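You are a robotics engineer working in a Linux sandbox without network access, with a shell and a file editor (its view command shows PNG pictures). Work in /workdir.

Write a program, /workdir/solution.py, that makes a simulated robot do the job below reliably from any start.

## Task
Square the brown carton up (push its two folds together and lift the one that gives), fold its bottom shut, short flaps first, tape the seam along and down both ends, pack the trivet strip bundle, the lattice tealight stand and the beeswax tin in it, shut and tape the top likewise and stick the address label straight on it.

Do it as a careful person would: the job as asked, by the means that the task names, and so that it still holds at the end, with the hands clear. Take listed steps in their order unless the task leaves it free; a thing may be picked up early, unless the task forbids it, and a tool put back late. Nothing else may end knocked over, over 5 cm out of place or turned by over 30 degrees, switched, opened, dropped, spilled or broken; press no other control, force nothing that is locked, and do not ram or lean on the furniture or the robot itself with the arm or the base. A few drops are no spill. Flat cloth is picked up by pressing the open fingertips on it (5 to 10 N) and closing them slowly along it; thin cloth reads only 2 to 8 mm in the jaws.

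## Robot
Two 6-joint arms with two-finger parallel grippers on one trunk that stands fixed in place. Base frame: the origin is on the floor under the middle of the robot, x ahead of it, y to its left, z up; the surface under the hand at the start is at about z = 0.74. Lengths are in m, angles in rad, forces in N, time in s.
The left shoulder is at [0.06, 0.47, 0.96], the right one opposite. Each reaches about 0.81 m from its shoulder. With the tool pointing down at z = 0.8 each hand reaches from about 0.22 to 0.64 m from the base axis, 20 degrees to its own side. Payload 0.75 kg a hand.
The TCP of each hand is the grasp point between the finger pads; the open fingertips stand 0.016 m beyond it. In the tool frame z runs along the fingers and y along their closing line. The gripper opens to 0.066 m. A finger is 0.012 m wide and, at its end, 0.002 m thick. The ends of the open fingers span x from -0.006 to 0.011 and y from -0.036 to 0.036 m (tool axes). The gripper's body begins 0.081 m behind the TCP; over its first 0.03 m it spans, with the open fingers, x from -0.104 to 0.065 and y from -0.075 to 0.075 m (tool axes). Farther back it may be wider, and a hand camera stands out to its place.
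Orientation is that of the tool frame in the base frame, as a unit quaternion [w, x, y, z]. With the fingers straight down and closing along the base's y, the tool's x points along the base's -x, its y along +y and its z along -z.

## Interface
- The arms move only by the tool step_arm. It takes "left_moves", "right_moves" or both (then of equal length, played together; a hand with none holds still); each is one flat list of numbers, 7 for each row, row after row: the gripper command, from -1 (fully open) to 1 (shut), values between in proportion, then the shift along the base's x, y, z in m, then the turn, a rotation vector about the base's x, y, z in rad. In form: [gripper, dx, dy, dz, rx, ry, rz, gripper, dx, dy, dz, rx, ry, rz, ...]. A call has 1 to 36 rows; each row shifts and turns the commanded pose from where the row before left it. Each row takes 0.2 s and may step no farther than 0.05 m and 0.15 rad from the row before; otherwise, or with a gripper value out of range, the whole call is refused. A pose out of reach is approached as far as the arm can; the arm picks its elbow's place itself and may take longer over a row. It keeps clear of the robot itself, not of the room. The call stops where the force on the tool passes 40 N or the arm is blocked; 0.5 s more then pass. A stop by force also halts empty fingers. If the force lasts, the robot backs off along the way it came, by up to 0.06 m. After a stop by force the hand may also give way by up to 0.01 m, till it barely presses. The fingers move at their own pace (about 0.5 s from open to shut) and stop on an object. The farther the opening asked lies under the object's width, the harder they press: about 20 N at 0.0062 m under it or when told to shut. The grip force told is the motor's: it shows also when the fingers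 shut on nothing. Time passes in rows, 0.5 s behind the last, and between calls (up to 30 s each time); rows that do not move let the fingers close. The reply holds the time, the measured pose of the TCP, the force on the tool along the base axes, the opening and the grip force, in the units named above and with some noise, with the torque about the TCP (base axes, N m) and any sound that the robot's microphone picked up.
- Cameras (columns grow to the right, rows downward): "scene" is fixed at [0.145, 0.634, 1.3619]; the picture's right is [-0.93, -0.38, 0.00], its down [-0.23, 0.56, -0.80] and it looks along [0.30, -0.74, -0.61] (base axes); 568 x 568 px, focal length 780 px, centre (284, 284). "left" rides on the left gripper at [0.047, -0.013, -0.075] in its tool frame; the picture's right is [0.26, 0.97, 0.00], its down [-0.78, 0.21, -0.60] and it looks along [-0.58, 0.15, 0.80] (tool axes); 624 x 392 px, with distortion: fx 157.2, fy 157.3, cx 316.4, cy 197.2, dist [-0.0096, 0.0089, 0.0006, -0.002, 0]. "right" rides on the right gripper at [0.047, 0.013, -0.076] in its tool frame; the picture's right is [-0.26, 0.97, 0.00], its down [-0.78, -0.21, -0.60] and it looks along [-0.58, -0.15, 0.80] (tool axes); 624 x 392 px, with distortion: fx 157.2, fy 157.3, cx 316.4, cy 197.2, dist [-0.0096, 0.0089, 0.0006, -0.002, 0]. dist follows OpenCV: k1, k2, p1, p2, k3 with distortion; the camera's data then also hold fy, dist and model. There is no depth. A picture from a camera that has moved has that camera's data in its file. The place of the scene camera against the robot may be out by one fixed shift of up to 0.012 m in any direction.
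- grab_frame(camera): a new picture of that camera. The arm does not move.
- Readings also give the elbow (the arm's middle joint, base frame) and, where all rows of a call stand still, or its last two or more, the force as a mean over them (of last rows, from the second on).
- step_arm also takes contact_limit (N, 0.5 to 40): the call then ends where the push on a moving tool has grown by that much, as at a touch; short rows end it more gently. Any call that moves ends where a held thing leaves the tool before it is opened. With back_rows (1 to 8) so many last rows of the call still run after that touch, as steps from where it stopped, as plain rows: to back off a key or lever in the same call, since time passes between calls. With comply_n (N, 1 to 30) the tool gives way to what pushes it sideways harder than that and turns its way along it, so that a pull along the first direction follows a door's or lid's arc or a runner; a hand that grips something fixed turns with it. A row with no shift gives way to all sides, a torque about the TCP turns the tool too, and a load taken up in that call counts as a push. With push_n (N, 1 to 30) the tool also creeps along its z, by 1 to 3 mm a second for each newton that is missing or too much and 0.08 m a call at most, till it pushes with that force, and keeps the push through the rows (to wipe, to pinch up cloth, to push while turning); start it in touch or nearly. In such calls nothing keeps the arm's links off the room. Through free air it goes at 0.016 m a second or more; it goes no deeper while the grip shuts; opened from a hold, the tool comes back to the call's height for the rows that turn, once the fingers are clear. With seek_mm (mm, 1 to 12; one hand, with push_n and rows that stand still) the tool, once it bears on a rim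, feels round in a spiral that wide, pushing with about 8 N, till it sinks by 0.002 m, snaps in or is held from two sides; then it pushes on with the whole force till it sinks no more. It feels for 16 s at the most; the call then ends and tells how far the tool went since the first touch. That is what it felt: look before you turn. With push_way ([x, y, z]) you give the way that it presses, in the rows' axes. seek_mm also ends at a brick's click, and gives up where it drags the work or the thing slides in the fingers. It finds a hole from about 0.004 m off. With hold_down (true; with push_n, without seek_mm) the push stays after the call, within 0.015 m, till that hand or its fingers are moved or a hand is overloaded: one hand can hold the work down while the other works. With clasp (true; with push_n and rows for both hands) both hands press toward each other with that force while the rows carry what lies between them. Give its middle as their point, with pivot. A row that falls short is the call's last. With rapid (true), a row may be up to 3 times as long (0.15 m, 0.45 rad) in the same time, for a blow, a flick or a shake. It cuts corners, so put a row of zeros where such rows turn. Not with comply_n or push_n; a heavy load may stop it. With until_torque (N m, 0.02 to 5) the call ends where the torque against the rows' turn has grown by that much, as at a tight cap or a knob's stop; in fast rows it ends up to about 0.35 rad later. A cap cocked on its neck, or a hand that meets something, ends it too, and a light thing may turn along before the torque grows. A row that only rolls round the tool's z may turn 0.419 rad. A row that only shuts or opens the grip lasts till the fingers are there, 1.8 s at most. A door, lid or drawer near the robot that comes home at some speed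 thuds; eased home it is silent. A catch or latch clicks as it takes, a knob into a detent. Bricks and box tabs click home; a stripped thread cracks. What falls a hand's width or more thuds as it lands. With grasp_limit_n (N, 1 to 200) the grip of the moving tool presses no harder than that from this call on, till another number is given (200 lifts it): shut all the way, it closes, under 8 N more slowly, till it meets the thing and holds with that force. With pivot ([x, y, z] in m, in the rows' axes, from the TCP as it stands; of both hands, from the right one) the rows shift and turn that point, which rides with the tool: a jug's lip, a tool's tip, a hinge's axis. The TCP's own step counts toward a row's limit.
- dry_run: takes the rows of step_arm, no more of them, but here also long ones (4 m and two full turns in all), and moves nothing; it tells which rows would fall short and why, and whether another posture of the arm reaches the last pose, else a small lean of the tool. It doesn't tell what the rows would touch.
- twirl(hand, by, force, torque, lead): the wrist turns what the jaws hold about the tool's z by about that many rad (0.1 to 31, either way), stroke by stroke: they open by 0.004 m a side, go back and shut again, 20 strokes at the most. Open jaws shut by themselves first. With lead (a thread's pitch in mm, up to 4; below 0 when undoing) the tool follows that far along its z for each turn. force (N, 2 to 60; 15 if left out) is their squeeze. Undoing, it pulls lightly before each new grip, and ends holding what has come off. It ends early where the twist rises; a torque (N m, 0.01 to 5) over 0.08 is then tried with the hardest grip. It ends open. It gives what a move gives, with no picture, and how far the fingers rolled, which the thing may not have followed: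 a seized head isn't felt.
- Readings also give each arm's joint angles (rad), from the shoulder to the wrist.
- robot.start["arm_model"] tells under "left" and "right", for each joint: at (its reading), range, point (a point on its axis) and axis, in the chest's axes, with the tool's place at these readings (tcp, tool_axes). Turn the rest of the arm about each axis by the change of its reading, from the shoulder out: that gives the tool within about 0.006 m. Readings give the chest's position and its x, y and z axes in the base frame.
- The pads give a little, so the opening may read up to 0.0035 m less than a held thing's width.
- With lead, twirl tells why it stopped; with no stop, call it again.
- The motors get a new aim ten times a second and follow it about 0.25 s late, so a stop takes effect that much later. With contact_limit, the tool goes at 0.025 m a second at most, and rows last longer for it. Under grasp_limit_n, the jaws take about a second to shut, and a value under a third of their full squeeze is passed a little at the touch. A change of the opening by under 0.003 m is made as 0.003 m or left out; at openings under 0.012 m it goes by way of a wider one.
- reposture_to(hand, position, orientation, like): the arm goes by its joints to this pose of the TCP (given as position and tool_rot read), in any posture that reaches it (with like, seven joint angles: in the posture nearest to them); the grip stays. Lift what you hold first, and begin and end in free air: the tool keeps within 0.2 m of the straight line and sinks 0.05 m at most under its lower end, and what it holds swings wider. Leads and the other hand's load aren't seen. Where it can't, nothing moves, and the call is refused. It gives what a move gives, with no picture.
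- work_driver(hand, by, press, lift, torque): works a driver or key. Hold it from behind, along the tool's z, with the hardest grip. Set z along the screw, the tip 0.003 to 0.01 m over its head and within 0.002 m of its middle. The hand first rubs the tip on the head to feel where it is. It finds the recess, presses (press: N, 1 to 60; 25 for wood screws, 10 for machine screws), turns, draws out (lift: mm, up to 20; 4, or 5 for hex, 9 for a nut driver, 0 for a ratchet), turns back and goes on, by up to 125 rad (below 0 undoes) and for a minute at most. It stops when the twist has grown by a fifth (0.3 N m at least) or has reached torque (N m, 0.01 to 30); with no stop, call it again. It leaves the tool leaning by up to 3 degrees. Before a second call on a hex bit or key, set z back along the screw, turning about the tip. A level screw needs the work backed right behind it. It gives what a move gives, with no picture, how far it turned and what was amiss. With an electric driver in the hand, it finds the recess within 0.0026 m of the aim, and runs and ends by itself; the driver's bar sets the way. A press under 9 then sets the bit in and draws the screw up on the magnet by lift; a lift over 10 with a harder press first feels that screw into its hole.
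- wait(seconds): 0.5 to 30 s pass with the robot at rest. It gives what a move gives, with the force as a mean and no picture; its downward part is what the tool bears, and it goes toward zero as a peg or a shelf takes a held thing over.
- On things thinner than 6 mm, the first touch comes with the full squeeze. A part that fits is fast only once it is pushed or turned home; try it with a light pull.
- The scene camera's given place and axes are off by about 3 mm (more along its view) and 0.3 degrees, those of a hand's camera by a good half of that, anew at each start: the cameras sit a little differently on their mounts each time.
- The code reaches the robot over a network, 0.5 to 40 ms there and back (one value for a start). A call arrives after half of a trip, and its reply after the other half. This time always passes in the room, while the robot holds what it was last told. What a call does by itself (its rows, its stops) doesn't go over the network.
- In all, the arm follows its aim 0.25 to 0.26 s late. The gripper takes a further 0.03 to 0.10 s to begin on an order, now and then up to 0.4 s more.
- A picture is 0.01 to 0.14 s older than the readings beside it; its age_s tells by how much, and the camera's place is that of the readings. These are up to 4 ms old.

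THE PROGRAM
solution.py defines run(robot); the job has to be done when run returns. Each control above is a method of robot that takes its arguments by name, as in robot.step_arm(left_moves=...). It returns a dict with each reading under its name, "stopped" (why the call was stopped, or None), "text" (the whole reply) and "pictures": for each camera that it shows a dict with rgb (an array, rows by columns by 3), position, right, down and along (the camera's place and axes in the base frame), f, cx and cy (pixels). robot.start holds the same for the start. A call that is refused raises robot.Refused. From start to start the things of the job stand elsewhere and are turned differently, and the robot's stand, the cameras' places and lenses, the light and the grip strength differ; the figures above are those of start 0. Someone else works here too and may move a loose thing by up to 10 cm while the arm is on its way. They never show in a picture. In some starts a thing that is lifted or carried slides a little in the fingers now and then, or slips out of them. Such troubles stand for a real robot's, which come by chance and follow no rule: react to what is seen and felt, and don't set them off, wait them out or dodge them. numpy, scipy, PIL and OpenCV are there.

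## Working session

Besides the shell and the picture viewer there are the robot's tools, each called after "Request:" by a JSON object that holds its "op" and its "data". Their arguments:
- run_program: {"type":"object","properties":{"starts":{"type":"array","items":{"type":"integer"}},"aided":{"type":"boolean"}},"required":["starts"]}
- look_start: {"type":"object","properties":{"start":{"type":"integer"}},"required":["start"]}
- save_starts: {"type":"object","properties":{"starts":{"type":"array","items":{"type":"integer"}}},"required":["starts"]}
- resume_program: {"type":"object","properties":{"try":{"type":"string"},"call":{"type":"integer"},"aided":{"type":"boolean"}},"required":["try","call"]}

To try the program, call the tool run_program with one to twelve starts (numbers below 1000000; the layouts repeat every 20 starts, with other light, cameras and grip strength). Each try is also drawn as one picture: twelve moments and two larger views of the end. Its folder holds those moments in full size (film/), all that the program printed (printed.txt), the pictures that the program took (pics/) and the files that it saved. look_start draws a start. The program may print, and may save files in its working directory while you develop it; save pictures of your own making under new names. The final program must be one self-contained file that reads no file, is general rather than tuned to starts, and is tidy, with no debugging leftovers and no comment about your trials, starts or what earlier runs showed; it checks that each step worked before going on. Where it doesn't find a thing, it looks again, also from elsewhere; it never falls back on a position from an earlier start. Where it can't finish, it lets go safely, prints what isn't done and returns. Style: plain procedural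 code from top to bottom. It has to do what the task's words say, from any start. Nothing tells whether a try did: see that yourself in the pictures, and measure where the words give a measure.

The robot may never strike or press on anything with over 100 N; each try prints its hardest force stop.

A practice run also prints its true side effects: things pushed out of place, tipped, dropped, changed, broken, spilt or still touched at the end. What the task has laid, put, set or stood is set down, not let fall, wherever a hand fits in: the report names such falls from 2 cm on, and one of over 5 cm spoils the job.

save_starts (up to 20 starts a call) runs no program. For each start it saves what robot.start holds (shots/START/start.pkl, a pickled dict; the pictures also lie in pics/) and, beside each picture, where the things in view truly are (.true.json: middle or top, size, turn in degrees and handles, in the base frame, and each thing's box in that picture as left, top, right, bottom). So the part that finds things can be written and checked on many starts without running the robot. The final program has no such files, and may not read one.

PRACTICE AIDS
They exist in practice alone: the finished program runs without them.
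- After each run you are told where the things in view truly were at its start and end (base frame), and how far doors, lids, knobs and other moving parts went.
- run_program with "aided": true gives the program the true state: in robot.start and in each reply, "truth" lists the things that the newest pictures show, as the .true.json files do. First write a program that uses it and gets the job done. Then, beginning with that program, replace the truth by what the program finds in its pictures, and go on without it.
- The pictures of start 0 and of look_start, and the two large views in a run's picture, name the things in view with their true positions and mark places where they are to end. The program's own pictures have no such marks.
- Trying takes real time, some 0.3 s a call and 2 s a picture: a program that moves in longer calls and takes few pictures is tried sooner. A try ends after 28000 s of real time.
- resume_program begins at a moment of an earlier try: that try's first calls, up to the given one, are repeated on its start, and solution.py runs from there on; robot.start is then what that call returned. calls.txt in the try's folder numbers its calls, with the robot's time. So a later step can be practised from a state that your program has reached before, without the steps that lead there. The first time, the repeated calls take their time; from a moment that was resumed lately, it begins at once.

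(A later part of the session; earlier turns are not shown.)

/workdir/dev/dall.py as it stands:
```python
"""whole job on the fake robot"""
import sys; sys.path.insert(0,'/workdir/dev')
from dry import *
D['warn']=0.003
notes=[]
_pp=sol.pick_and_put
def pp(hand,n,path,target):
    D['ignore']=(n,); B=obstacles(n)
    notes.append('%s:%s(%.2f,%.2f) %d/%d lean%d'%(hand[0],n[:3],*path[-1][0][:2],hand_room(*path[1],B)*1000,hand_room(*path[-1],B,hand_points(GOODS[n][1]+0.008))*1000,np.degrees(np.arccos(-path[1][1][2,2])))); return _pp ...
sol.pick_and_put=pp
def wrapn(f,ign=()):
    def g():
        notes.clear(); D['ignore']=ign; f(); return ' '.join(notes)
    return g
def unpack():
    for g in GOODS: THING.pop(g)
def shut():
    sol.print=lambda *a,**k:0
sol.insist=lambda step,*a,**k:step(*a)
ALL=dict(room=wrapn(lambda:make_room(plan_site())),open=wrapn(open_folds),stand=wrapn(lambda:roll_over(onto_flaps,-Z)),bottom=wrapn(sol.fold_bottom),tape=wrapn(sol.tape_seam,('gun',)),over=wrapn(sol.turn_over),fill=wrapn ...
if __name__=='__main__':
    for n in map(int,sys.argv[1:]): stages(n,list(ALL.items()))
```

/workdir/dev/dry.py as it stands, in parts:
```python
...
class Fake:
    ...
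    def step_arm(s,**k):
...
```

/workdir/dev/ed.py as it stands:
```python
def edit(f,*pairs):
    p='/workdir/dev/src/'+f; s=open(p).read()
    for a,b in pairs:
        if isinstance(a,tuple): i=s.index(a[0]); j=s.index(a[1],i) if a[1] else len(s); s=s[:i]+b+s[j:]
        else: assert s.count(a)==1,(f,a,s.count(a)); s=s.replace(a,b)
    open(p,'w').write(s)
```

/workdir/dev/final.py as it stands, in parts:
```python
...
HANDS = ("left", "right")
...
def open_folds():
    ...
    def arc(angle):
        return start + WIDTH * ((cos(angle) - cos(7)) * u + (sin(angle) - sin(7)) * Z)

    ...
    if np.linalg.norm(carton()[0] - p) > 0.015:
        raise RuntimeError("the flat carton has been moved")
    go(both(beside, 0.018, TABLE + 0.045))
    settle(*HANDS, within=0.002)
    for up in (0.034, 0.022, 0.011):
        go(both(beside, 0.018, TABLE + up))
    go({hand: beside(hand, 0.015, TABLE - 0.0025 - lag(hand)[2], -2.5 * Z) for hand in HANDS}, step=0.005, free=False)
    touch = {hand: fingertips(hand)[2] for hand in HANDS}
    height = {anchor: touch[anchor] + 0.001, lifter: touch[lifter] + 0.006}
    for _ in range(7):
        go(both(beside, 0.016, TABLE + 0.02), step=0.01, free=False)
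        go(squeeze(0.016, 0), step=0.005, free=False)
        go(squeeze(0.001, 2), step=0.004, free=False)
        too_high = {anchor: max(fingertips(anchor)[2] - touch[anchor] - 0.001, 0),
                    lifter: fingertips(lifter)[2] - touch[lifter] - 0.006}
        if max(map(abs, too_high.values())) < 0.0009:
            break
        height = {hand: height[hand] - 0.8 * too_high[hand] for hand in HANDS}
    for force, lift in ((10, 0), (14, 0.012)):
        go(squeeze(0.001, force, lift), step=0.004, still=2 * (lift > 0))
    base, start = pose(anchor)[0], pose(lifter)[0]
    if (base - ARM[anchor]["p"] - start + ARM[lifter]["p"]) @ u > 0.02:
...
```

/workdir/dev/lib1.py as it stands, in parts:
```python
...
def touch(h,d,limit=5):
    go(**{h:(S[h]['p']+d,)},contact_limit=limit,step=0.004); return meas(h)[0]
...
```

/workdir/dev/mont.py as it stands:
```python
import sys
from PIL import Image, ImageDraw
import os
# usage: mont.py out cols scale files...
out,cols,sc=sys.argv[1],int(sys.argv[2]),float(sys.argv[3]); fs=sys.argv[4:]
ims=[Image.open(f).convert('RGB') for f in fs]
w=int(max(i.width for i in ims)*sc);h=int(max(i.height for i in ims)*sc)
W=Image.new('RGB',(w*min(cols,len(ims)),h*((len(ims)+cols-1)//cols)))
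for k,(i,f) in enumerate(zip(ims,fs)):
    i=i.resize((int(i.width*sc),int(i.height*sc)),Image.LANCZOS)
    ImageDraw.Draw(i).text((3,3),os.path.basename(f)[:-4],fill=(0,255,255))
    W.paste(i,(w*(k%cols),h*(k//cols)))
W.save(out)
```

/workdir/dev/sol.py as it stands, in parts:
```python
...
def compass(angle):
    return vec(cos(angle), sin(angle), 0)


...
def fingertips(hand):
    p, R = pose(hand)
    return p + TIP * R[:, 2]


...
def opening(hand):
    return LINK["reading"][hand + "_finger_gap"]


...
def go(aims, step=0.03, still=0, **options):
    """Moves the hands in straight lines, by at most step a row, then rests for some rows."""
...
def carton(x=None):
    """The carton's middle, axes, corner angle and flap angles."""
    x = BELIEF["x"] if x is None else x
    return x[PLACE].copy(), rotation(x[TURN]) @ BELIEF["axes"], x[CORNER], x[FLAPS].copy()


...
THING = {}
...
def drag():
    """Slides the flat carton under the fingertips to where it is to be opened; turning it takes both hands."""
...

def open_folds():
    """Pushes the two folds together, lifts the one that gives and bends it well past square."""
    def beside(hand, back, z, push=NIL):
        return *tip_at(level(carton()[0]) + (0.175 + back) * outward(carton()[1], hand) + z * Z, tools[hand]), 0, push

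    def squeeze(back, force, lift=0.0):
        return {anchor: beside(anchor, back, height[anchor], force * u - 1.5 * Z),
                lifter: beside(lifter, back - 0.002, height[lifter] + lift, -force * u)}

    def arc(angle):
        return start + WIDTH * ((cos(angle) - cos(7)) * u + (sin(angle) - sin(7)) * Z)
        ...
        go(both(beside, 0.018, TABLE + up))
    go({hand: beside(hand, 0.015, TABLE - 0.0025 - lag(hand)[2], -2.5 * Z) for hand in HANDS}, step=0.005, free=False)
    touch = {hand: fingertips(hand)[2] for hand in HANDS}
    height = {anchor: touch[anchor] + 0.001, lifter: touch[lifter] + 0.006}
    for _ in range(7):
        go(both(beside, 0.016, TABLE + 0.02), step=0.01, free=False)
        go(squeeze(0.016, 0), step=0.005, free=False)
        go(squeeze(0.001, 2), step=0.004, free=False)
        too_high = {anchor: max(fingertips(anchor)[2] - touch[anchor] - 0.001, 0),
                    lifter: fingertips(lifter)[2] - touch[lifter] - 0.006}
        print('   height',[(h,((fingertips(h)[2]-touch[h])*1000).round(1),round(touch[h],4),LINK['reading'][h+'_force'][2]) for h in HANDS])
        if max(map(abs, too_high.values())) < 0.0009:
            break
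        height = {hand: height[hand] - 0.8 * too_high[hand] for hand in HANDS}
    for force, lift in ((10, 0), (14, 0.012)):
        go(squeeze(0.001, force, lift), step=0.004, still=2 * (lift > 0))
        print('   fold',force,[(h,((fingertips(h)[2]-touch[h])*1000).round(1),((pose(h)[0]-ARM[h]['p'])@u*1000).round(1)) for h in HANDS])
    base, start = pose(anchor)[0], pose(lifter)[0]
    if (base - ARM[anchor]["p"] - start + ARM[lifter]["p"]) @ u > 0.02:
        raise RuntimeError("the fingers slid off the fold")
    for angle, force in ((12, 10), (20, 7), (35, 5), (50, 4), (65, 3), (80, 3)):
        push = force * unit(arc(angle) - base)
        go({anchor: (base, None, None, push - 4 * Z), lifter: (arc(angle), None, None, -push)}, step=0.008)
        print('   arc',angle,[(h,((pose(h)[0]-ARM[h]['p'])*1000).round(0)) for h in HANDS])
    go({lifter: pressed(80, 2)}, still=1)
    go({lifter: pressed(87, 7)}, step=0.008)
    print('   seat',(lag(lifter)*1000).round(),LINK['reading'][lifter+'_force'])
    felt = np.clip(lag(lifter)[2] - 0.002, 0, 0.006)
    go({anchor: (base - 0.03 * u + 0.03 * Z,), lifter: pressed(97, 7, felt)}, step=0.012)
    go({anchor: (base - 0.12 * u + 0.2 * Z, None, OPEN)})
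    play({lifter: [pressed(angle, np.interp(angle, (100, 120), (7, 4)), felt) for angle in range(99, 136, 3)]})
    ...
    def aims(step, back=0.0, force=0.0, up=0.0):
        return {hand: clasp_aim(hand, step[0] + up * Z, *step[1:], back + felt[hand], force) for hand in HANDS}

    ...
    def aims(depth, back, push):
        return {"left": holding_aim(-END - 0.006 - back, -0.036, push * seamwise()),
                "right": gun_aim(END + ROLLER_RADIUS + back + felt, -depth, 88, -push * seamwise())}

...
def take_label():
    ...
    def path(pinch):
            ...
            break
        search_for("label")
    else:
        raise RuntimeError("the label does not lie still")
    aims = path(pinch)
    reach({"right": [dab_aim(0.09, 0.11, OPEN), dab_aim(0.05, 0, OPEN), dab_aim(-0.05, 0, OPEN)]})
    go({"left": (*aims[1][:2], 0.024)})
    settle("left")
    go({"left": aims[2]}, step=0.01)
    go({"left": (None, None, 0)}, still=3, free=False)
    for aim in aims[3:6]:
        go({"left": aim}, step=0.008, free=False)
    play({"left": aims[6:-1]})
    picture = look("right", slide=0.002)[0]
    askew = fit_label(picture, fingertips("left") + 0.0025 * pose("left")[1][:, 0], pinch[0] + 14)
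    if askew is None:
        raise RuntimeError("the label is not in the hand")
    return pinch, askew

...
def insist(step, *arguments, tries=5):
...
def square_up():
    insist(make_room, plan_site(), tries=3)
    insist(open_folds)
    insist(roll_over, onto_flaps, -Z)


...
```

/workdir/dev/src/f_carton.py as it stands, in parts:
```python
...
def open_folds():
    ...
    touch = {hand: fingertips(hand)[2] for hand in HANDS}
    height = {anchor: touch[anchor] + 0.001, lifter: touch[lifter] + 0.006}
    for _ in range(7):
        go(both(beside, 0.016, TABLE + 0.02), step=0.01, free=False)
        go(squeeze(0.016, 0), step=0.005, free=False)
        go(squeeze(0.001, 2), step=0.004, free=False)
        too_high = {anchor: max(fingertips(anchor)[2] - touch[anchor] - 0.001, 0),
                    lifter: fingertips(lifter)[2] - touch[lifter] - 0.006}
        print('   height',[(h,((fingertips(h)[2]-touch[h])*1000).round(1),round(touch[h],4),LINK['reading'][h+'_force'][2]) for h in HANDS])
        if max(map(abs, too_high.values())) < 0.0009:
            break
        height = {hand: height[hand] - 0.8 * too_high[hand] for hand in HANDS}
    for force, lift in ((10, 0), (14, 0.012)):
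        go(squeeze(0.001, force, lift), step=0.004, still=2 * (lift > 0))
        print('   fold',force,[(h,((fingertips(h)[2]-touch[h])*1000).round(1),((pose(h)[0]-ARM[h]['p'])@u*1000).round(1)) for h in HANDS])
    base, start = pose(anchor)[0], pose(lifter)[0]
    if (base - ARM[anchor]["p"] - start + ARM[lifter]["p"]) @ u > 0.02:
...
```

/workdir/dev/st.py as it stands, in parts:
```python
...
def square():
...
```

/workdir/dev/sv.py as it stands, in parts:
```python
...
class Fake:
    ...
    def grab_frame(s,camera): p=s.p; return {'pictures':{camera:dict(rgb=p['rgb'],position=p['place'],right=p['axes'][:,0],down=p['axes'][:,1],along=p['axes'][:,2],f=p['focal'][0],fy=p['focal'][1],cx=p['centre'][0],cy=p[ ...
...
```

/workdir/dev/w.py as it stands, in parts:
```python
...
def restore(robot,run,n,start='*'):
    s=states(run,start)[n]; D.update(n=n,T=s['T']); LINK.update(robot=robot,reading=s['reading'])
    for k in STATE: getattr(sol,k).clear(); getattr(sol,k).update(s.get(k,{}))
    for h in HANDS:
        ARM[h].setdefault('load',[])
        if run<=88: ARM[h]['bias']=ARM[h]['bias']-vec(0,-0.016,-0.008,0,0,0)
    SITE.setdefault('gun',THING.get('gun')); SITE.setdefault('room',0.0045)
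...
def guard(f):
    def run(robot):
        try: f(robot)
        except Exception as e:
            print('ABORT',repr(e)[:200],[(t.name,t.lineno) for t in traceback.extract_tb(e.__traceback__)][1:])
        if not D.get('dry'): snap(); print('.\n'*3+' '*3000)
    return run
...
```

```bash
cd /workdir; P=runs/137_start85/pics; ls $P | grep png | tail -24 | head -9 | tr '\n' ' '; L=$(ls $P | grep 'left.png' | awk -F_ '$1<811' | tail -1); echo $L; python3 dev/mont.py /tmp/m.png 2 1 $P/$L $P/811_left.png $P/819_left.png $P/812_scene.png; cat dev/src/d_find.py
```

```text
811_left.png 812_scene.png 813_right.png 815_left.png 816_scene.png 817_right.png 819_left.png 820_scene.png 821_right.png 
# ---------------------------------------------------------------- finding things

SURVEY = {
    "left": ((-0.5, 0.3, 0.9, -0.1, 1.9, 1.5), (-0.6, 0.0, 1.9, -0.9, 0.7, 0.6),
             (-1.1, 0.7, 0.8, 0.0, 1.5, 0.6), (-1.2, 0.2, 1.8, 0.7, 0.4, -1.0),
             (-1.0, 0.2, 1.8, -0.7, 0.6, -1.7)),
    "right": ((-0.3, -0.1, 1.6, -0.2, 1.8, -2.1), (-0.9, 0.2, 2.0, 0.7, 1.7, 0.3),
              (0.0, -0.3, 2.4, 1.0, 0.9, -1.0), (0.6, 0.2, 1.0, -0.3, 1.8, -1.7),
              (0.6, 0.2, 1.4, -0.2, 1.7, -0.4), (0.9, 0.3, 1.4, -0.1, 1.3, 1.0))}


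def survey(turn):
    """Pictures of the whole table from many sides, first by one hand and then by the other."""
    pictures = []
    travel({hand: vec(*HOME[hand], 0, 1.5, 0) for hand in HANDS}, dict.fromkeys(HANDS, OPEN))
    for hand in HANDS:
        for q in SURVEY[hand]:
            swing({hand: [vec(*q) + vec(0, 0, 0, turn, 0, 0)] * 2})
            pictures.append(take(hand))
        pictures.append(take("scene"))
        go_home(hand)
    return pictures


def patch(middle, half_x, half_y, cell):
    """A level grid of points."""
    x, y = (cell * np.arange(-int(half / cell), int(half / cell) + 1) for half in (half_x, half_y))
    return level(middle) + np.stack(np.meshgrid(x, y, [0], indexing="ij"), -1)[:, :, 0]


def mosaic(pictures, colour, points, by_vote=False):
    """How much of a colour the pictures show at the points: by the steeper views, or by a vote of all."""
    total, weight = np.zeros((2, *points.shape[:-1]))
    walls = carton_boxes(*carton())
    for picture in pictures:
        eye, axes = camera_pose(picture)
        rays = (points - eye) @ axes
        steep = (eye[2] - points[..., 2]) / np.linalg.norm(rays, axis=-1)
        pixels = project(picture, rays)
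        seen = lookup(picture["clear"], pixels) * (rays[..., 2] > 0.03)
        seen = seen * (steep > 0.2 if by_vote else (steep > 0.35) * steep ** 2)
        if upper_flaps():
            seen[seen > 0] *= ~hidden(rays[seen > 0], seen_from(walls, eye, axes))
        total += seen * lookup(picture[colour], pixels)
        weight += seen
    return total / (weight + (0.5 if by_vote else 1e-6))


def oblong(length, width, x0=0, y0=0):
    return lambda x, y: np.maximum(np.abs(x - x0) - length / 2, np.abs(y - y0) - width / 2)


def disc(radius, x0=0, y0=0):
    return lambda x, y: np.hypot(x - x0, y - y0) - radius


def pair(shape):
    return lambda x, y: shape(np.abs(x), y)


def without(shape, cut):
    return lambda x, y: np.maximum(shape(x, y), -cut(x, y))


# A look has the merit from which a match is sure, its extent, the headings to try and a list
# of (colour, height, outline); an outline gives the distance to its edge.
LOOKS = {
    "carton": (0, 0.24, range(-180, 0, 3), [("card", 0.005, oblong(LENGTH + WIDTH, 2 * (HINGE[0] + FLAP)))]),
    "trivet": (0.5, 0.09, range(-90, 90, 6), [("wood", 0.019, pair(oblong(0.046, 0.042, 0.047))),
                                              ("white", 0.019, oblong(0.048, 0.042))]),
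    "fallen trivet": (0.55, 0.09, range(-90, 90, 6), [("wood", 0.038, pair(oblong(0.046, 0.022, 0.047))),
                                                     ("white", 0.038, oblong(0.048, 0.022))]),
    "stand": (0.24, 0.05, range(0, 90, 10), [("white", 0.022, disc(0.018))] + [
        ("wood", height, without(oblong(0.052, 0.052), oblong(0.04, 0.04))) for height in (0.004, 0.038)]),
    "fallen stand": (0.45, 0.05, range(-90, 90, 10), [("wood", height, oblong(0.054, 0.046))
                                                      for height in (0.01, 0.046)]),
    "tin": (0.4, 0.035, [0], [("yellow", 0.02, disc(0.02))]),
    "fallen tin": (0.55, 0.04, [0], [("white", 0.02, disc(0.025))]),
    "label": (0.55, 0.085, range(-90, 90, 5), [("white", 0.075, oblong(0.114, 0.076))]),
    "leaflet": (0.3, 0.24, range(-30, 30, 3), [("white", 0.005, oblong(0.03, 0.42, 0.015))]),
    "gun": (0.45, 0.2, range(-180, 180, 4), [("red", 0.04, oblong(0.12, 0.022)),
                                             ("red", 0.054, disc(0.035, 0.13, 0.024))]),
    "roll": (0.4, 0.07, [0], [("card", 0.095, oblong(0.08, 0.048, 0, 0.0025))]),
    "handle": (0.5, 0.08, range(-90, 90, 4), [("red", 0.033, oblong(0.12, 0.022))])}
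TABLE_TOP = vec(0.44, -0.22, 0), 0.34, 0.68


def best_match(kind, pictures, area, cell, yaws, taken=None):
    """How well, where and at which heading a look best fits within an area, outside the taken boxes."""
    _, extent, _, layers = LOOKS[kind]
    grid = patch(area[0], area[1] + extent, area[2] + extent, cell) + (TABLE + area[0][2]) * Z
    inside_area = (np.abs(grid - area[0])[..., :2] <= area[1:]).all(-1)
    if taken:
        inside_area[inside_area] = distances(grid[inside_area] + 0.01 * Z, taken) > 0.01
    views = [mosaic(pictures, colour, grid + height * Z) for colour, height, _ in layers]
    found = []
    for yaw in yaws:
        x, y, _ = np.moveaxis(patch(NIL, extent, extent, cell) @ about(Z, yaw), -1, 0)
        merit = 0
        for view, (_, _, shape) in zip(views, layers):
            inside = ramp(shape(x, y), cell / 2, -cell / 2)
            border = (shape(x, y) < 0.006 + 0.1 * extent) - inside
            kernel = inside / inside.sum() - (0.5 if kind == "carton" else 1) * border / border.sum()
            merit = merit + inside_area * cv2.filter2D(view, -1, kernel) / len(views)
        found.append((merit.max(), yaw, np.unravel_index(merit.argmax(), merit.shape)))
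    merit, yaw, cell = max(found)
    return merit, grid[cell] - TABLE * Z, yaw


def locate(kind, pictures, area=TABLE_TOP, taken=None):
    """How sure it is that the pictures show a look (1 will do), and its place and heading."""
    sure, _, yaws, _ = LOOKS[kind]
    _, place, yaw = best_match(kind, pictures, area, 0.004, yaws, taken)
    finer = yaw + np.arange(-6, 7) if len(yaws) > 1 else yaws
    merit, place, yaw = best_match(kind, pictures, (place, 0.006, 0.006), 0.001, finer, taken)
    return merit / sure, place * (1, 1, area[0][2] > 0), yaw


# Points in the gun's red handle and in its brown roll for each way that it can lie: on either side,
# placed by its handle, or standing on its roll, by which it is then placed, with the handle at some tilt.
HANDLE = np.linspace(-0.05 * X, 0.05 * X, 5)
ON_ROLL = (-21, -3, 14, 31, 49)
GUN_LIES = {lie: (HANDLE + 0.03 * Z,
                  [vec(0.13, 0.026 * side, 0.03) + 0.04 * compass(a * side) for a in range(30, 151, 30)])
            for lie, side in (("gun", 1), ("fallen gun", -1))}
GUN_LIES.update({tilt: ((HANDLE + vec(-0.13, 0, 0.026)) @ about(Y, -tilt) + 0.053 * Z,
                        [0.04 * about(Y, a) @ X + 0.053 * Z for a in range(0, 360, 60)]) for tilt in ON_ROLL})


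def locate_gun(pictures, area, cell=0.006):
    """How sure the best match of a displaced gun is, its place and heading, and the way it lies."""
    @functools.lru_cache(None)
    def layer(colour, height):
        return mosaic(pictures, colour, grid + (TABLE + height) * Z, by_vote=True)

    def share(colour, points, yaw):
        return np.mean([np.roll(layer(colour, round(z, 2)), (round(-x / cell), round(-y / cell)), (0, 1))
                        for x, y, z in points @ about(Z, yaw).T], axis=0)

    grid, found = patch(*area, cell), []
    for (lie, (handle, roll)), yaw in itertools.product(GUN_LIES.items(), range(-180, 180, 6)):
        merit = share("red", handle, yaw) * share("card", roll, yaw)
        found.append((merit.max() / 0.35, grid.reshape(-1, 3)[merit.argmax()], yaw, lie))
    return max(found, key=lambda seen: seen[0])


def lying(yaw):
    """The axes of the carton when it lies on its front wall."""
    return np.column_stack([compass(yaw), -Z, compass(yaw + 90)])


def calibrate(pictures):
    """Finds the flat carton, either way round, and fits the arms and cameras to it."""
    _, place, yaw = best_match("carton", pictures, (vec(0.35, -0.22, 0), 0.2, 0.3), 0.006, LOOKS["carton"][2])
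    prior = np.diag(RIG_SPREAD ** -2)
    for hand in HANDS:
        J = jacobian(hand, vec(*HOME[hand], 0, 1.5, 0))
        prior[ZERO[hand], ZERO[hand]] += J.T @ J / 0.012 ** 2
    outcomes = []
    for turn in (0, 180):
        BELIEF.update(x=np.zeros(45))
        expect(place + (TABLE + CARD + WIDTH * sin(2) / 2) * Z, lying(yaw + turn), 2)
        for _ in range(2):
            BELIEF["P"] = np.pad(np.linalg.inv(prior), (0, 15))
            doubt(0.015, 3, rise=0.0002, tilt=0.05)
            scores = [observe(picture)["score"] for picture in pictures]
        outcomes.append((sum(scores), np.count_nonzero(scores), dict(BELIEF)))
    _, fitted, belief = max(outcomes, key=lambda outcome: outcome[0])
    BELIEF.update(belief)
    return fitted >= 7


THING = {}
LIE = {}


def find_everything():
    """Calibrates and notes where each thing is; looks round again if something is missing."""
    pictures, wanted = [], (*GOODS, "label", "leaflet", "gun")
    for turn in (0, 0.15):
        pictures += survey(turn)
        if calibrate(pictures):
            found = {name: locate(name, pictures) for name in wanted}
            THING.update({name: seen[1:] for name, seen in found.items() if seen[0] > 1})
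            if len(THING) == len(wanted):
                SITE["gun"] = THING["gun"]
                return
    raise RuntimeError(f"found only {list(THING)}")


def fit_carton(pictures, far=0.121):
    """Fits the carton to pictures, searching round if it is not in its place; tells how well it fits."""
    before = dict(BELIEF)
    share = explain(pictures)[0]
    if share < 0.68:
        near = dict(BELIEF)
        BELIEF.update(before, P=before["P"].copy())
        doubt(0.01, 4)
        widened = BELIEF["P"]
        if explain(pictures, [(NIL, 0), *brown_places(pictures, far)])[0] > max(share + 0.06, 0.55):
            before["P"] = widened
        elif share > 0.42:
            BELIEF.update(near)
        else:
            BELIEF.update(before)
            return 0
    for flap in upper_flaps():
        uncovered = flap % 2 == 0 or carton()[3][upper_flaps()[:2]].min() < 30
        if uncovered and before["P"].diagonal()[FLAPS][flap] > 9:
            BELIEF["x"][FLAPS][flap] = flap_angle(flap, pictures)
    BELIEF.update(x=np.r_[before["x"][:CARTON.start], BELIEF["x"][CARTON]], P=before["P"])
    return explain(pictures)[0]


def look(*cameras, unless=None, far=0.121, **doubts):
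    """Brings the belief about the carton up to date and gives the pictures.

    unless is the place, axes and corner angle that the carton has if the last step failed.
    """
    pictures = [take(camera) for camera in cameras or HANDS]
    other = {**BELIEF, "x": BELIEF["x"].copy(), "P": BELIEF["P"].copy()}
    doubt(**doubts)
    share = fit_carton(pictures, far)
    if share < 0.68 and unless:
        first = dict(BELIEF)
        BELIEF.update(other)
        expect(*unless[:3])
        doubt(0.01, 4)
        if fit_carton(pictures) > share:
            raise RuntimeError("the carton has stayed as it was")
        BELIEF.update(first)
    if not share:
        raise RuntimeError("the carton is not to be seen where it should be")
    return pictures


def look_from_above():
    """Finds the carton and its flaps again after a mishap."""
    views = {hand: (SITE["spot"] + vec(0, 0.2 * SIDE[hand], 1.06), frame(-Z - 0.8 * SIDE[hand] * Y, Z), OPEN)
             for hand in HANDS}
    reach({hand: [view] for hand, view in views.items()})
    unsure = [flap for flap in upper_flaps() if carton()[3][flap] < 88]
    look(far=0.35, slide=0.01, yaw=5, corner=3 * (carton()[2] > 10), flaps=dict.fromkeys(unsure, 6))

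Traceback (most recent call last):
  File "/workdir/dev/mont.py", line 6, in <module>
    ims=[Image.open(f).convert('RGB') for f in fs]
         ~~~~~~~~~~^^^
IsADirectoryError: [Errno 21] Is a directory: 'runs/137_start85/pics/'
```

View /tmp/m.png

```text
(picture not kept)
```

```bash
cd /workdir; P=runs/137_start85/pics; Q=runs/132_start85/pics; L=$(ls $Q | grep 'left.png' | awk -F_ '$1<811' | sort -n | tail -1); echo $L; python3 dev/mont.py /tmp/m.png 2 1 $Q/$L $P/811_left.png $P/819_left.png $P/811_left.png && echo ok; grep -n "def refind" -A16 dev/src/e_carry.py; grep -n "label" dev/src/e_carry.py dev/src/a_geometry.py dev/src/c_vision.py
```

```text
800_left.png
ok
135:def refind(name, pictures, kind=None, within=0.018):
136-    """Tells whether the pictures show a thing in its place, and notes that place more exactly."""
137-    place, yaw = THING[name]
138-    sure, *seen = locate(kind or LIE.get(name, name), pictures, (place, within + 0.002, within + 0.002))
139-    if sure > 1 and np.linalg.norm(seen[0] - place) < within:
140-        THING[name] = seen[0], yaw + wrap(seen[1] - yaw, SYMMETRY.get(name, 180)) * (name != "tin")
141-        return True
142-    return False
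143-
144-
145-def in_carton(place):
146-    p, R, _, _ = carton()
147-    return R[2, 2] > 0.8 and (np.abs(level(place - p) @ R)[:2] < (END, FLANK)).all()
148-
149-
150-def search_views(near):
151-    """Postures from which to look for a thing, those nearest to a place first."""
dev/src/e_carry.py:17:    if name == "label":
dev/src/e_carry.py:282:    leftmost = THING["label"][0][1] + 0.1
dev/src/e_carry.py:355:            and (place + way)[1] < max(place[1], THING["label"][0][1] + 0.06)]
dev/src/a_geometry.py:1:"""Erects a carton, tapes its bottom, packs three goods, tapes its top and labels it.
```

View /tmp/m.png

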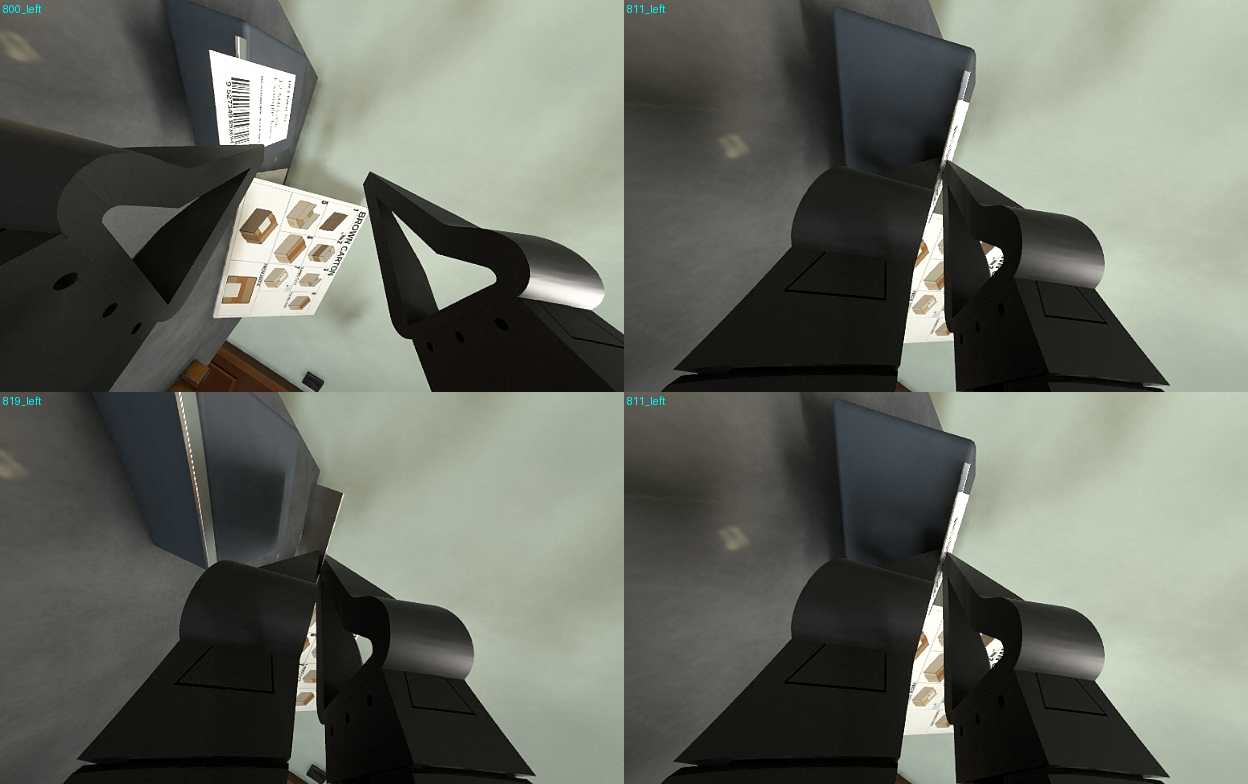

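```bash
cd /workdir; python3 - <<'E'
import glob,re,numpy as np
o=[]
for f in sorted(glob.glob('runs/*/printed.txt')):
    L=[l for l in open(f) if 'label fit' in l]
    if L and int(f[5:8])>60:
        v=[float(x) for x in re.findall(r'-?\d+\.\d*(?:e-?\d+)?',L[0])]; o.append((f[5:].split('/')[0].replace('_start',':'),round(v[0]*1000,1)))
print(o); a=np.array([x[1] for x in o]); print(len(a),a.mean(),a.std())
E
cat > solution.py <<'E'
import numpy as np
def show(r,tag):
    print(tag,r.get('left_position'),r.get('left_tool_rot'),r.get('left_force'),r.get('left_finger_gap'),r.get('stopped'))
def truth(robot):
    T={t['name']:t for t in robot.grab_frame(camera='left').get('truth') or []}
    print('   ',[(k[:5],t['centre'],t['yaw'],t.get('tilt')) for k,t in T.items() if 'label' in k])
def run(robot):
    show(robot.start,'start'); truth(robot)
    g=1-2*0.012/0.066
    r=robot.step_arm(left_moves=[g,0,0,0,0,0,0]*3); show(r,'open'); truth(robot)
    r=robot.step_arm(left_moves=[g,-0.0035,-0.001,0,0,0,0]*2); show(r,'back'); truth(robot)
    r=robot.step_arm(left_moves=[1,0,0,0,0,0,0]*3); show(r,'shut'); truth(robot)
    for i in range(3):
        r=robot.step_arm(left_moves=[1,-0.004,-0.001,0.005,0,0,0]*3); show(r,i); truth(robot)
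    print(' '*3000)
E
```

```text
[('086:41', 0.1), ('087:32', -0.9), ('087:43', 4.4), ('089:46', 1.3), ('091:44', 1.9), ('091:47', 3.8), ('091:50', 0.5), ('098:25', -7.7), ('098:35', -4.8), ('098:48', 1.3), ('098:49', 1.0), ('098:52', -0.9), ('106:54', -2.7), ('106:55', -7.7), ('106:56', 2.4)]
15 -0.5333333333333333 3.596974036912447
```

Request:
{"op": "resume_program", "data": {"try": "132_start85", "call": 750, "aided": true}}

```text
start 85: the program ran to its end; ended at 1528 s after 13 calls; force stops 0; side effects: order label is still touched; picture: runs/138_start85/film.png
truly, at the start (base frame, m): brown carton middle [0.272, -0.1, 0.742], turned -79.0 degrees; trivet strip bundle middle [0.411, 0.157, 0.749], turned 84.0 degrees; brown carton inside top [0.228, -0.108, 0.813], turned -79.0 degrees; lattice tealight stand middle [0.438, 0.007, 0.76], turned 8.0 degrees; beeswax tin middle [0.339, 0.095, 0.75], turned -4.0 degrees; address label middle [0.526, 0.139, 0.815], turned -73.0 degrees; brown carton back wall middle [0.297, -0.237, 0.751], turned to 178.0 degrees (shut 90.0, open 0.0); brown carton back top flap middle [0.382, -0.221, 0.751], turned to 0.0 degrees (shut 90.0, open 0.0); brown carton left wall middle [0.265, -0.065, 0.748], turned to 2.0 degrees (shut 90.0, open 0.0); brown carton front top flap middle [0.357, -0.084, 0.742], turned to 0.0 degrees (shut 90.0, open 0.0); brown carton left top flap middle [0.346, -0.05, 0.748], turned to 0.0 degrees (shut 90.0, open 0.0); brown carton right wall middle [0.304, -0.272, 0.744], turned to 2.0 degrees (shut 90.0, open 0.0); label feeder middle [0.551, 0.147, 0.777], turned -73.0 degrees; brown carton right top flap middle [0.385, -0.257, 0.744], turned to -0.0 degrees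 (shut 90.0, open 0.0); brown carton back bottom flap middle [0.212, -0.253, 0.751], turned to 0.0 degrees (shut 90.0, open 0.0); brown carton front bottom flap middle [0.187, -0.115, 0.742], turned to 0.0 degrees (shut 90.0, open 0.0)
truly, at the end (base frame, m): brown carton middle [0.383, -0.178, 0.792], turned -90.0 degrees; address label middle [0.487, 0.128, 0.836], turned -73.0 degrees; brown carton right top flap middle [0.311, -0.25, 0.839], turned to 90.0 degrees (shut 90.0, open 0.0); label feeder middle [0.551, 0.147, 0.777], turned -73.0 degrees; brown carton front top flap middle [0.348, -0.178, 0.843], turned to 90.3 degrees (shut 90.0, open 0.0); brown carton back top flap middle [0.275, -0.18, 0.843], turned to 90.3 degrees (shut 90.0, open 0.0); brown carton right wall middle [0.311, -0.286, 0.792], turned to 89.1 degrees (shut 90.0, open 0.0); brown carton back wall middle [0.24, -0.18, 0.792], turned to 90.9 degrees (shut 90.0, open 0.0); brown carton left wall middle [0.311, -0.072, 0.792], turned to 89.1 degrees (shut 90.0, open 0.0); brown carton front bottom flap middle [0.348, -0.178, 0.742], turned to 90.0 degrees (shut 90.0, open 0.0); red tape gun middle [0.423, -0.544, 0.769], turned 26.0 degrees; leaflet middle [0.713, -0.184, 0.873], turned -91.0 degrees
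truly, parts that move: brown carton back wall turns from 90 (shut) to 0 (open) degrees: 178 at the start, 45 to 178 on the way, 90.9 at the end; brown carton back top flap turns from 90 (shut) to 0 (open) degrees: 0 at the start, -90.6 to 90.4 on the way, 90.3 at the end; brown carton left wall turns from 90 (shut) to 0 (open) degrees: 2 at the start, 2 to 135 on the way, 89.1 at the end; brown carton front top flap turns from 90 (shut) to 0 (open) degrees: 0 at the start, -100.6 to 90.4 on the way, 90.3 at the end; brown carton left top flap turns from 90 (shut) to 0 (open) degrees: 0 at the start, 0 to 139.8 on the way, 90 at the end; brown carton right wall turns from 90 (shut) to 0 (open) degrees: 2 at the start, 2 to 135 on the way, 89.1 at the end; brown carton right top flap turns from 90 (shut) to 0 (open) degrees: -0 at the start, -0 to 135.9 on the way, 90 at the end; brown carton back bottom flap turns from 90 (shut) to 0 (open) degrees: 0 at the start, -1.2 to 90.3 on the way, 90 at the end
```

```bash
cd /workdir; cut -c1-220 runs/138_start85/printed.txt | head -14; P=runs/138_start85/pics; python3 dev/mont.py /tmp/m.png 2 1 $(ls $P/*.png | head -4)
```

```text
start [0.4782, 0.1127, 0.8264] [0.357, 0.517, 0.617, 0.473] [-4.6, 0.7, 3.0] 0.0047 None
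    [('addre', [0.526, 0.139, 0.817], -73.0, 0), ('label', [0.551, 0.147, 0.777], -73.0, 0)]
open [0.4796, 0.1133, 0.8267] [0.357, 0.518, 0.616, 0.474] [-3.3, 5.3, 2.4] 0.0118 None
    [('addre', [0.526, 0.139, 0.816], -73.0, 0), ('label', [0.551, 0.147, 0.777], -73.0, 0)]
back [0.4759, 0.1117, 0.8267] [0.356, 0.516, 0.617, 0.475] [0.6, 1.1, 2.4] 0.0118 None
    [('addre', [0.526, 0.139, 0.815], -73.0, 0), ('label', [0.551, 0.147, 0.777], -73.0, 0)]
shut [0.4763, 0.1121, 0.832] [0.36, 0.513, 0.615, 0.479] [0.3, -1.8, 4.5] 0.0 None
    [('addre', [0.527, 0.139, 0.821], -73.0, 0), ('label', [0.551, 0.147, 0.777], -73.0, 0)]
0 [0.4646, 0.1114, 0.8331] [0.353, 0.518, 0.617, 0.474] [5.5, -6.8, -5.0] 0.0 None
    [('addre', [0.515, 0.138, 0.822], -73.0, 0), ('label', [0.551, 0.147, 0.777], -73.0, 0)]
1 [0.4511, 0.1065, 0.8466] [0.353, 0.521, 0.616, 0.474] [4.1, -6.4, -5.7] 0.0 None
    [('addre', [0.501, 0.133, 0.829], -73.0, 14), ('label', [0.551, 0.147, 0.777], -73.0, 0)]
2 [0.4393, 0.1028, 0.862] [0.353, 0.521, 0.616, 0.474] [3.3, -6.5, -4.7] 0.0 None
    [('addre', [0.487, 0.128, 0.836], -73.0, 24), ('label', [0.551, 0.147, 0.777], -73.0, 0)]
```

```bash
cd /workdir; python3 - <<'E'
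import sys; sys.path.insert(0,'dev')
from ed import edit
edit('j_label.py',('''    go({"left": aims[2]}, step=0.01)
    go({"left": (None, None, 0)}, still=3, free=False)
''','''    for back in (0, 0.006, 0.011):
        go({"left": (aims[2][0] - back * compass(THING["label"][1]),)}, step=0.01, free=False)
        go({"left": (None, None, 0)}, still=3, free=False)
        if opening("left") < 0.001:
            break
        go({"left": (None, None, 0.012)}, still=2, free=False)
    else:
        raise RuntimeError("the fingers catch on the feeder")
'''))
edit('f_carton.py',('''def open_folds():
    """Pushes the two folds together, lifts the one that gives and bends it well past square."""
''','''def open_folds(bracings):
    """Pushes the two folds together, lifts the one that gives and bends it well past square.

    The next of the bracings tells whether the hand that holds the other fold rests on the table.
    """
'''),
('force * u - 1.5 * Z)','force * u - 1.5 * braced * Z)'),
('''    drag()
    p, R, _, _ = carton()
    u =''','''    drag()
    braced = next(bracings)
    p, R, _, _ = carton()
    u ='''),
('''max(fingertips(anchor)[2] - touch[anchor] - 0.001, 0),''','''max(fingertips(anchor)[2] - touch[anchor] - (0.001 if braced else 0.0015), braced - 1),'''),
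('push - 4 * Z)','push - (4 if braced else 2) * Z)'))
edit('z_run.py',('insist(open_folds)','insist(open_folds, itertools.cycle((True, False, False)))'))
E
dev/final; grep -n "open_folds" dev/*.py dev/dsum | grep -v "sol.py\|final.py" | cut -c1-120
cat > solution.py <<'E'
import sys; sys.path.insert(0,'/workdir/dev')
from w import *
def main(robot):
    restore(robot,133,94,'84')
    insist(sol.open_folds, itertools.cycle((True, False, False)))
run=guard(main)
E
```

```text
1665 126         go({anchor: (base, None, None, push - (4 if braced else 2) * Z), lifter: (arc(angle), None, None, -push)}, step=0.008)
dev/d1.py:6:for n in map(int,sys.argv[1:]) if sys.argv[1:] else range(20): stages(n,[('room',room),('drag',drag),('open'
dev/dall.py:20:ALL=dict(room=wrapn(lambda:make_room(plan_site())),open=wrapn(open_folds),stand=wrapn(lambda:roll_over(on
dev/w.py:117:for _n in 'find_everything make_room drag open_folds roll_over start_short_flaps crease_short_flaps turn_ca
```

Request:
{"op": "resume_program", "data": {"try": "133_start84", "call": 94, "aided": true}}

```text
start 84: the program ran to its end; ended at 324 s after 87 calls; force stops 1, the hardest at 40 N; side effects: none; picture: runs/139_start84/film.png
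truly, at the start (base frame, m): brown carton middle [0.401, -0.321, 0.742], turned -113.0 degrees; trivet strip bundle middle [0.422, -0.046, 0.749], turned -63.0 degrees; brown carton inside top [0.36, -0.303, 0.813], turned -113.0 degrees; lattice tealight stand middle [0.557, -0.211, 0.76], turned -149.0 degrees; beeswax tin middle [0.335, 0.112, 0.75], turned 38.0 degrees; address label middle [0.606, 0.041, 0.815], turned -67.0 degrees; brown carton back wall middle [0.347, -0.449, 0.751], turned to 178.0 degrees (shut 90.0, open 0.0); brown carton back top flap middle [0.426, -0.483, 0.751], turned to 0.0 degrees (shut 90.0, open 0.0); brown carton left wall middle [0.415, -0.288, 0.748], turned to 2.0 degrees (shut 90.0, open 0.0); brown carton front top flap middle [0.481, -0.354, 0.742], turned to 0.0 degrees (shut 90.0, open 0.0); brown carton right wall middle [0.333, -0.482, 0.744], turned to 2.0 degrees (shut 90.0, open 0.0); brown carton left top flap middle [0.491, -0.32, 0.748], turned to 0.0 degrees (shut 90.0, open 0.0); brown carton back bottom flap middle [0.267, -0.416, 0.751], turned to 0.0 degrees (shut 90.0, open 0.0); brown carton right top flap middle [0.409, -0.514, 0.744], turned to -0.0 degrees (shut 90.0, open 0.0); brown carton front bottom flap middle [0.322, -0.287, 0.742], turned to 0.0 degrees (shut 90.0, open 0.0); brown carton left bottom flap middle [0.339, -0.256, 0.748], turned to 0.0 degrees (shut 90.0, open 0.0)
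truly, at the end (base frame, m): brown carton middle [0.328, -0.103, 0.742], turned -93.0 degrees; trivet strip bundle middle [0.48, 0.009, 0.749], turned -45.0 degrees; lattice tealight stand middle [0.509, 0.096, 0.76], turned -48.0 degrees; beeswax tin middle [0.335, 0.112, 0.75], turned 38.0 degrees; address label middle [0.606, 0.041, 0.815], turned -67.0 degrees; brown carton left wall middle [0.333, 0.001, 0.814], turned to 87.2 degrees (shut 90.0, open 0.0); brown carton left bottom flap middle [0.251, 0.006, 0.814], turned to -0.6 degrees (shut 90.0, open 0.0); brown carton left top flap middle [0.416, -0.004, 0.814], turned to 0.2 degrees (shut 90.0, open 0.0); brown carton right wall middle [0.321, -0.213, 0.814], turned to 87.2 degrees (shut 90.0, open 0.0); brown carton right bottom flap middle [0.239, -0.208, 0.813], turned to 0.1 degrees (shut 90.0, open 0.0); brown carton right top flap middle [0.404, -0.217, 0.813], turned to 0.2 degrees (shut 90.0, open 0.0); brown carton back wall middle [0.327, -0.109, 0.885], turned to 92.8 degrees (shut 90.0, open 0.0); brown carton back bottom flap middle [0.241, -0.105, 0.885], turned to 0.2 degrees (shut 90.0, open 0.0); brown carton back top flap middle [0.413, -0.114, 0.885], turned to 0.2 degrees (shut 90.0, open 0.0); brown carton front bottom flap middle [0.241, -0.098, 0.742], turned to 0.6 degrees (shut 90.0, open 0.0); label feeder middle [0.63, 0.051, 0.777], turned -67.0 degrees
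truly, parts that move: brown carton back wall turns from 90 (shut) to 0 (open) degrees: 178 at the start, 45 to 178 on the way, 92.8 at the end; brown carton back top flap turns from 90 (shut) to 0 (open) degrees: 0 at the start, 0 to 0.2 on the way, 0.2 at the end; brown carton left wall turns from 90 (shut) to 0 (open) degrees: 2 at the start, 2 to 135 on the way, 87.2 at the end; brown carton front top flap turns from 90 (shut) to 0 (open) degrees: 0 at the start, 0 to 0.1 on the way, 0 at the end; brown carton right wall turns from 90 (shut) to 0 (open) degrees: 2 at the start, 2 to 135 on the way, 87.2 at the end; brown carton left top flap turns from 90 (shut) to 0 (open) degrees: 0 at the start, 0 to 0.2 on the way, 0.2 at the end; brown carton back bottom flap turns from 90 (shut) to 0 (open) degrees: 0 at the start, 0 to 0.2 on the way, 0.2 at the end; brown carton right top flap turns from 90 (shut) to 0 (open) degrees: -0 at the start, -0 to 0.2 on the way, 0.2 at the end
```

```bash
cd /workdir; sed 's/np.float64//g; s/array//g' runs/139_start84/printed.txt | cut -c1-170 | head -60
```

```text
MARK drag call 94 t 196.4
open_folds n=97 (0.328 -0.188 0.745) yaw -92 c 2 f -0 0 1 0 1 0 -0 -0 | err 5 -1 -1 a 0.7 c 0
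   height [('left', (0.3), (0.7407), 5.2), ('right', (4.8), (0.7385), -1.9)]
   height [('left', (0.2), (0.7407), 7.1), ('right', (5.6), (0.7385), 0.4)]
   fold 10 [('left', (0.6), (-1.2)), ('right', (5.1), (2.5))]
   STOP 113 step_arm stopped in row 6 (right hand): the force on the tool passed its limit at 40 N (the readings are from after the stop); the commanded pose is now the m
Trying again, as a move was cut short (stopped in row 6 (right hand): the force on the tool passed its limit at 40 N (the readings are from after the stop); the commanded
   RETRY at call 113 [('open_folds', 1660), ('go', 333), ('play', 323), ('follow', 297), ('send', 266)]
look_from_above n=124 (0.324 -0.175 0.748) yaw -92 c 2 f -0 0 1 0 1 0 -0 -0 | err 0 -2 1 a 1.0 c 0
MARK recover call 124 t 237.9
drag n=127 (0.322 -0.175 0.747) yaw -92 c 2 f -0 0 0 0 1 0 0 -0 | err -2 -2 0 a 0.7 c 0
drag n=133 (0.319 -0.191 0.747) yaw -92 c 2 f -0 0 -0 0 1 0 0 -1 | err -2 -2 1 a 0.5 c 0
MARK drag call 133 t 256.5
open_folds n=136 (0.321 -0.189 0.746) yaw -92 c 2 f 0 0 -1 -0 1 1 0 -0 | err -1 0 -0 a 0.3 c 0
   height [('left', (2.4), (0.7408), 7.5), ('right', (3.9), (0.7391), 0.7)]
   height [('left', (2.2), (0.7408), 10.7), ('right', (6.9), (0.7391), 5.3)]
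   height [('left', (0.4), (0.7408), 6.3), ('right', (5.5), (0.7391), 0.2)]
   height [('left', (2.5), (0.7408), 7.0), ('right', (5.4), (0.7391), 0.3)]
   height [('left', (0.3), (0.7408), 9.2), ('right', (6.8), (0.7391), 1.5)]
   height [('left', (2.4), (0.7408), 8.5), ('right', (5.4), (0.7391), -0.7)]
   height [('left', (2.4), (0.7408), 8.8), ('right', (6.0), (0.7391), 1.0)]
   fold 10 [('left', (2.6), (1.4)), ('right', (5.8), (5.1))]
   fold 14 [('left', (2.7), (2.3)), ('right', (18.0), (5.1))]
   arc 12 [('left', ([-1., -1., -0.])), ('right', ([-1., -1., -0.]))]
   arc 20 [('left', ([-1., -1.,  0.])), ('right', ([ 0., -5., -1.]))]
   arc 35 [('left', ([-2., -1., -0.])), ('right', ([ 1., -3.,  0.]))]
   arc 50 [('left', ([-1., -0., -1.])), ('right', ([ 2., -4.,  2.]))]
   arc 65 [('left', ([-1.,  0., -1.])), ('right', ([ 2., -3.,  3.]))]
   arc 80 [('left', ([-3., -2., -1.])), ('right', ([ 1., -2.,  5.]))]
   seat [-0. -3.  2.] [-9.3, -8.0, 16.7]
   bent [ 1. -2.  3.] [-5.3, -7.7, 14.6]
open_folds n=181 (0.327 -0.105 0.813) yaw -93 c 88 f 0 -1 -0 -1 1 1 0 1 | err -0 -0 -1 a 0.3 c 0
MARK open_folds call 181 t 324.0
.
.
.
                                                                                                                                                                          
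```

```bash
cd /workdir; python3 - <<'E'
import sys; sys.path.insert(0,'dev')
from ed import edit
edit('f_carton.py',
(('''        too_high = {anchor: max(''',"        print('   height'"),'''        too_high = {hand: fingertips(hand)[2] - wanted[hand] for hand in HANDS}
        if braced:
            too_high[anchor] = max(too_high[anchor], 0)
'''),
('''    height = {anchor: touch[anchor] + 0.001, lifter: touch[lifter] + 0.006}
''','''    height = wanted = {anchor: touch[anchor] + (0.001 if braced else 0.0015), lifter: touch[lifter] + 0.006}
'''),
('''        go({anchor: (base, None, None, push - (4 if braced else 2) * Z), lifter: (arc(angle), None, None, -push)}, step=0.008)
''','''        go({anchor: (base, None, None, push - (4 if braced else 2) * Z),
            lifter: (arc(angle), None, None, -push)}, step=0.008)
'''))
E
sed -i 's/open=wrapn(open_folds)/open=wrapn(lambda:open_folds(iter([True]*9)))/' dev/dall.py
dev/final; cp dev/final.py solution.py; cp dev/final.py /tmp/v140.py; diff /tmp/v132.py solution.py; python3 -c "import solution"
```

```text
1613,1614c1613,1617
< def open_folds():
<     """Pushes the two folds together, lifts the one that gives and bends it well past square."""
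---
> def open_folds(bracings):
>     """Pushes the two folds together, lifts the one that gives and bends it well past square.
> 
>     The next of the bracings tells whether the hand that holds the other fold rests on the table.
>     """
1619c1622
<         return {anchor: beside(anchor, back, height[anchor], force * u - 1.5 * Z),
---
>         return {anchor: beside(anchor, back, height[anchor], force * u - 1.5 * braced * Z),
1629a1633
>     braced = next(bracings)
1644c1648
<     height = {anchor: touch[anchor] + 0.001, lifter: touch[lifter] + 0.006}
---
>     height = wanted = {anchor: touch[anchor] + (0.001 if braced else 0.0015), lifter: touch[lifter] + 0.006}
1649,1650c1653,1655
<         too_high = {anchor: max(fingertips(anchor)[2] - touch[anchor] - 0.001, 0),
<                     lifter: fingertips(lifter)[2] - touch[lifter] - 0.006}
---
>         too_high = {hand: fingertips(hand)[2] - wanted[hand] for hand in HANDS}
>         if braced:
>             too_high[anchor] = max(too_high[anchor], 0)
1661c1666,1667
<         go({anchor: (base, None, None, push - 4 * Z), lifter: (arc(angle), None, None, -push)}, step=0.008)
---
>         go({anchor: (base, None, None, push - (4 if braced else 2) * Z),
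>             lifter: (arc(angle), None, None, -push)}, step=0.008)
2321,2322c2327,2334
<     go({"left": aims[2]}, step=0.01)
<     go({"left": (None, None, 0)}, still=3, free=False)
---
>     for back in (0, 0.006, 0.011):
>         go({"left": (aims[2][0] - back * compass(THING["label"][1]),)}, step=0.01, free=False)
>         go({"left": (None, None, 0)}, still=3, free=False)
>         if opening("left") < 0.001:
>             break
>         go({"left": (None, None, 0.012)}, still=2, free=False)
>     else:
>         raise RuntimeError("the fingers catch on the feeder")
2435c2447
<     insist(open_folds)
---
>     insist(open_folds, itertools.cycle((True, False, False)))
```

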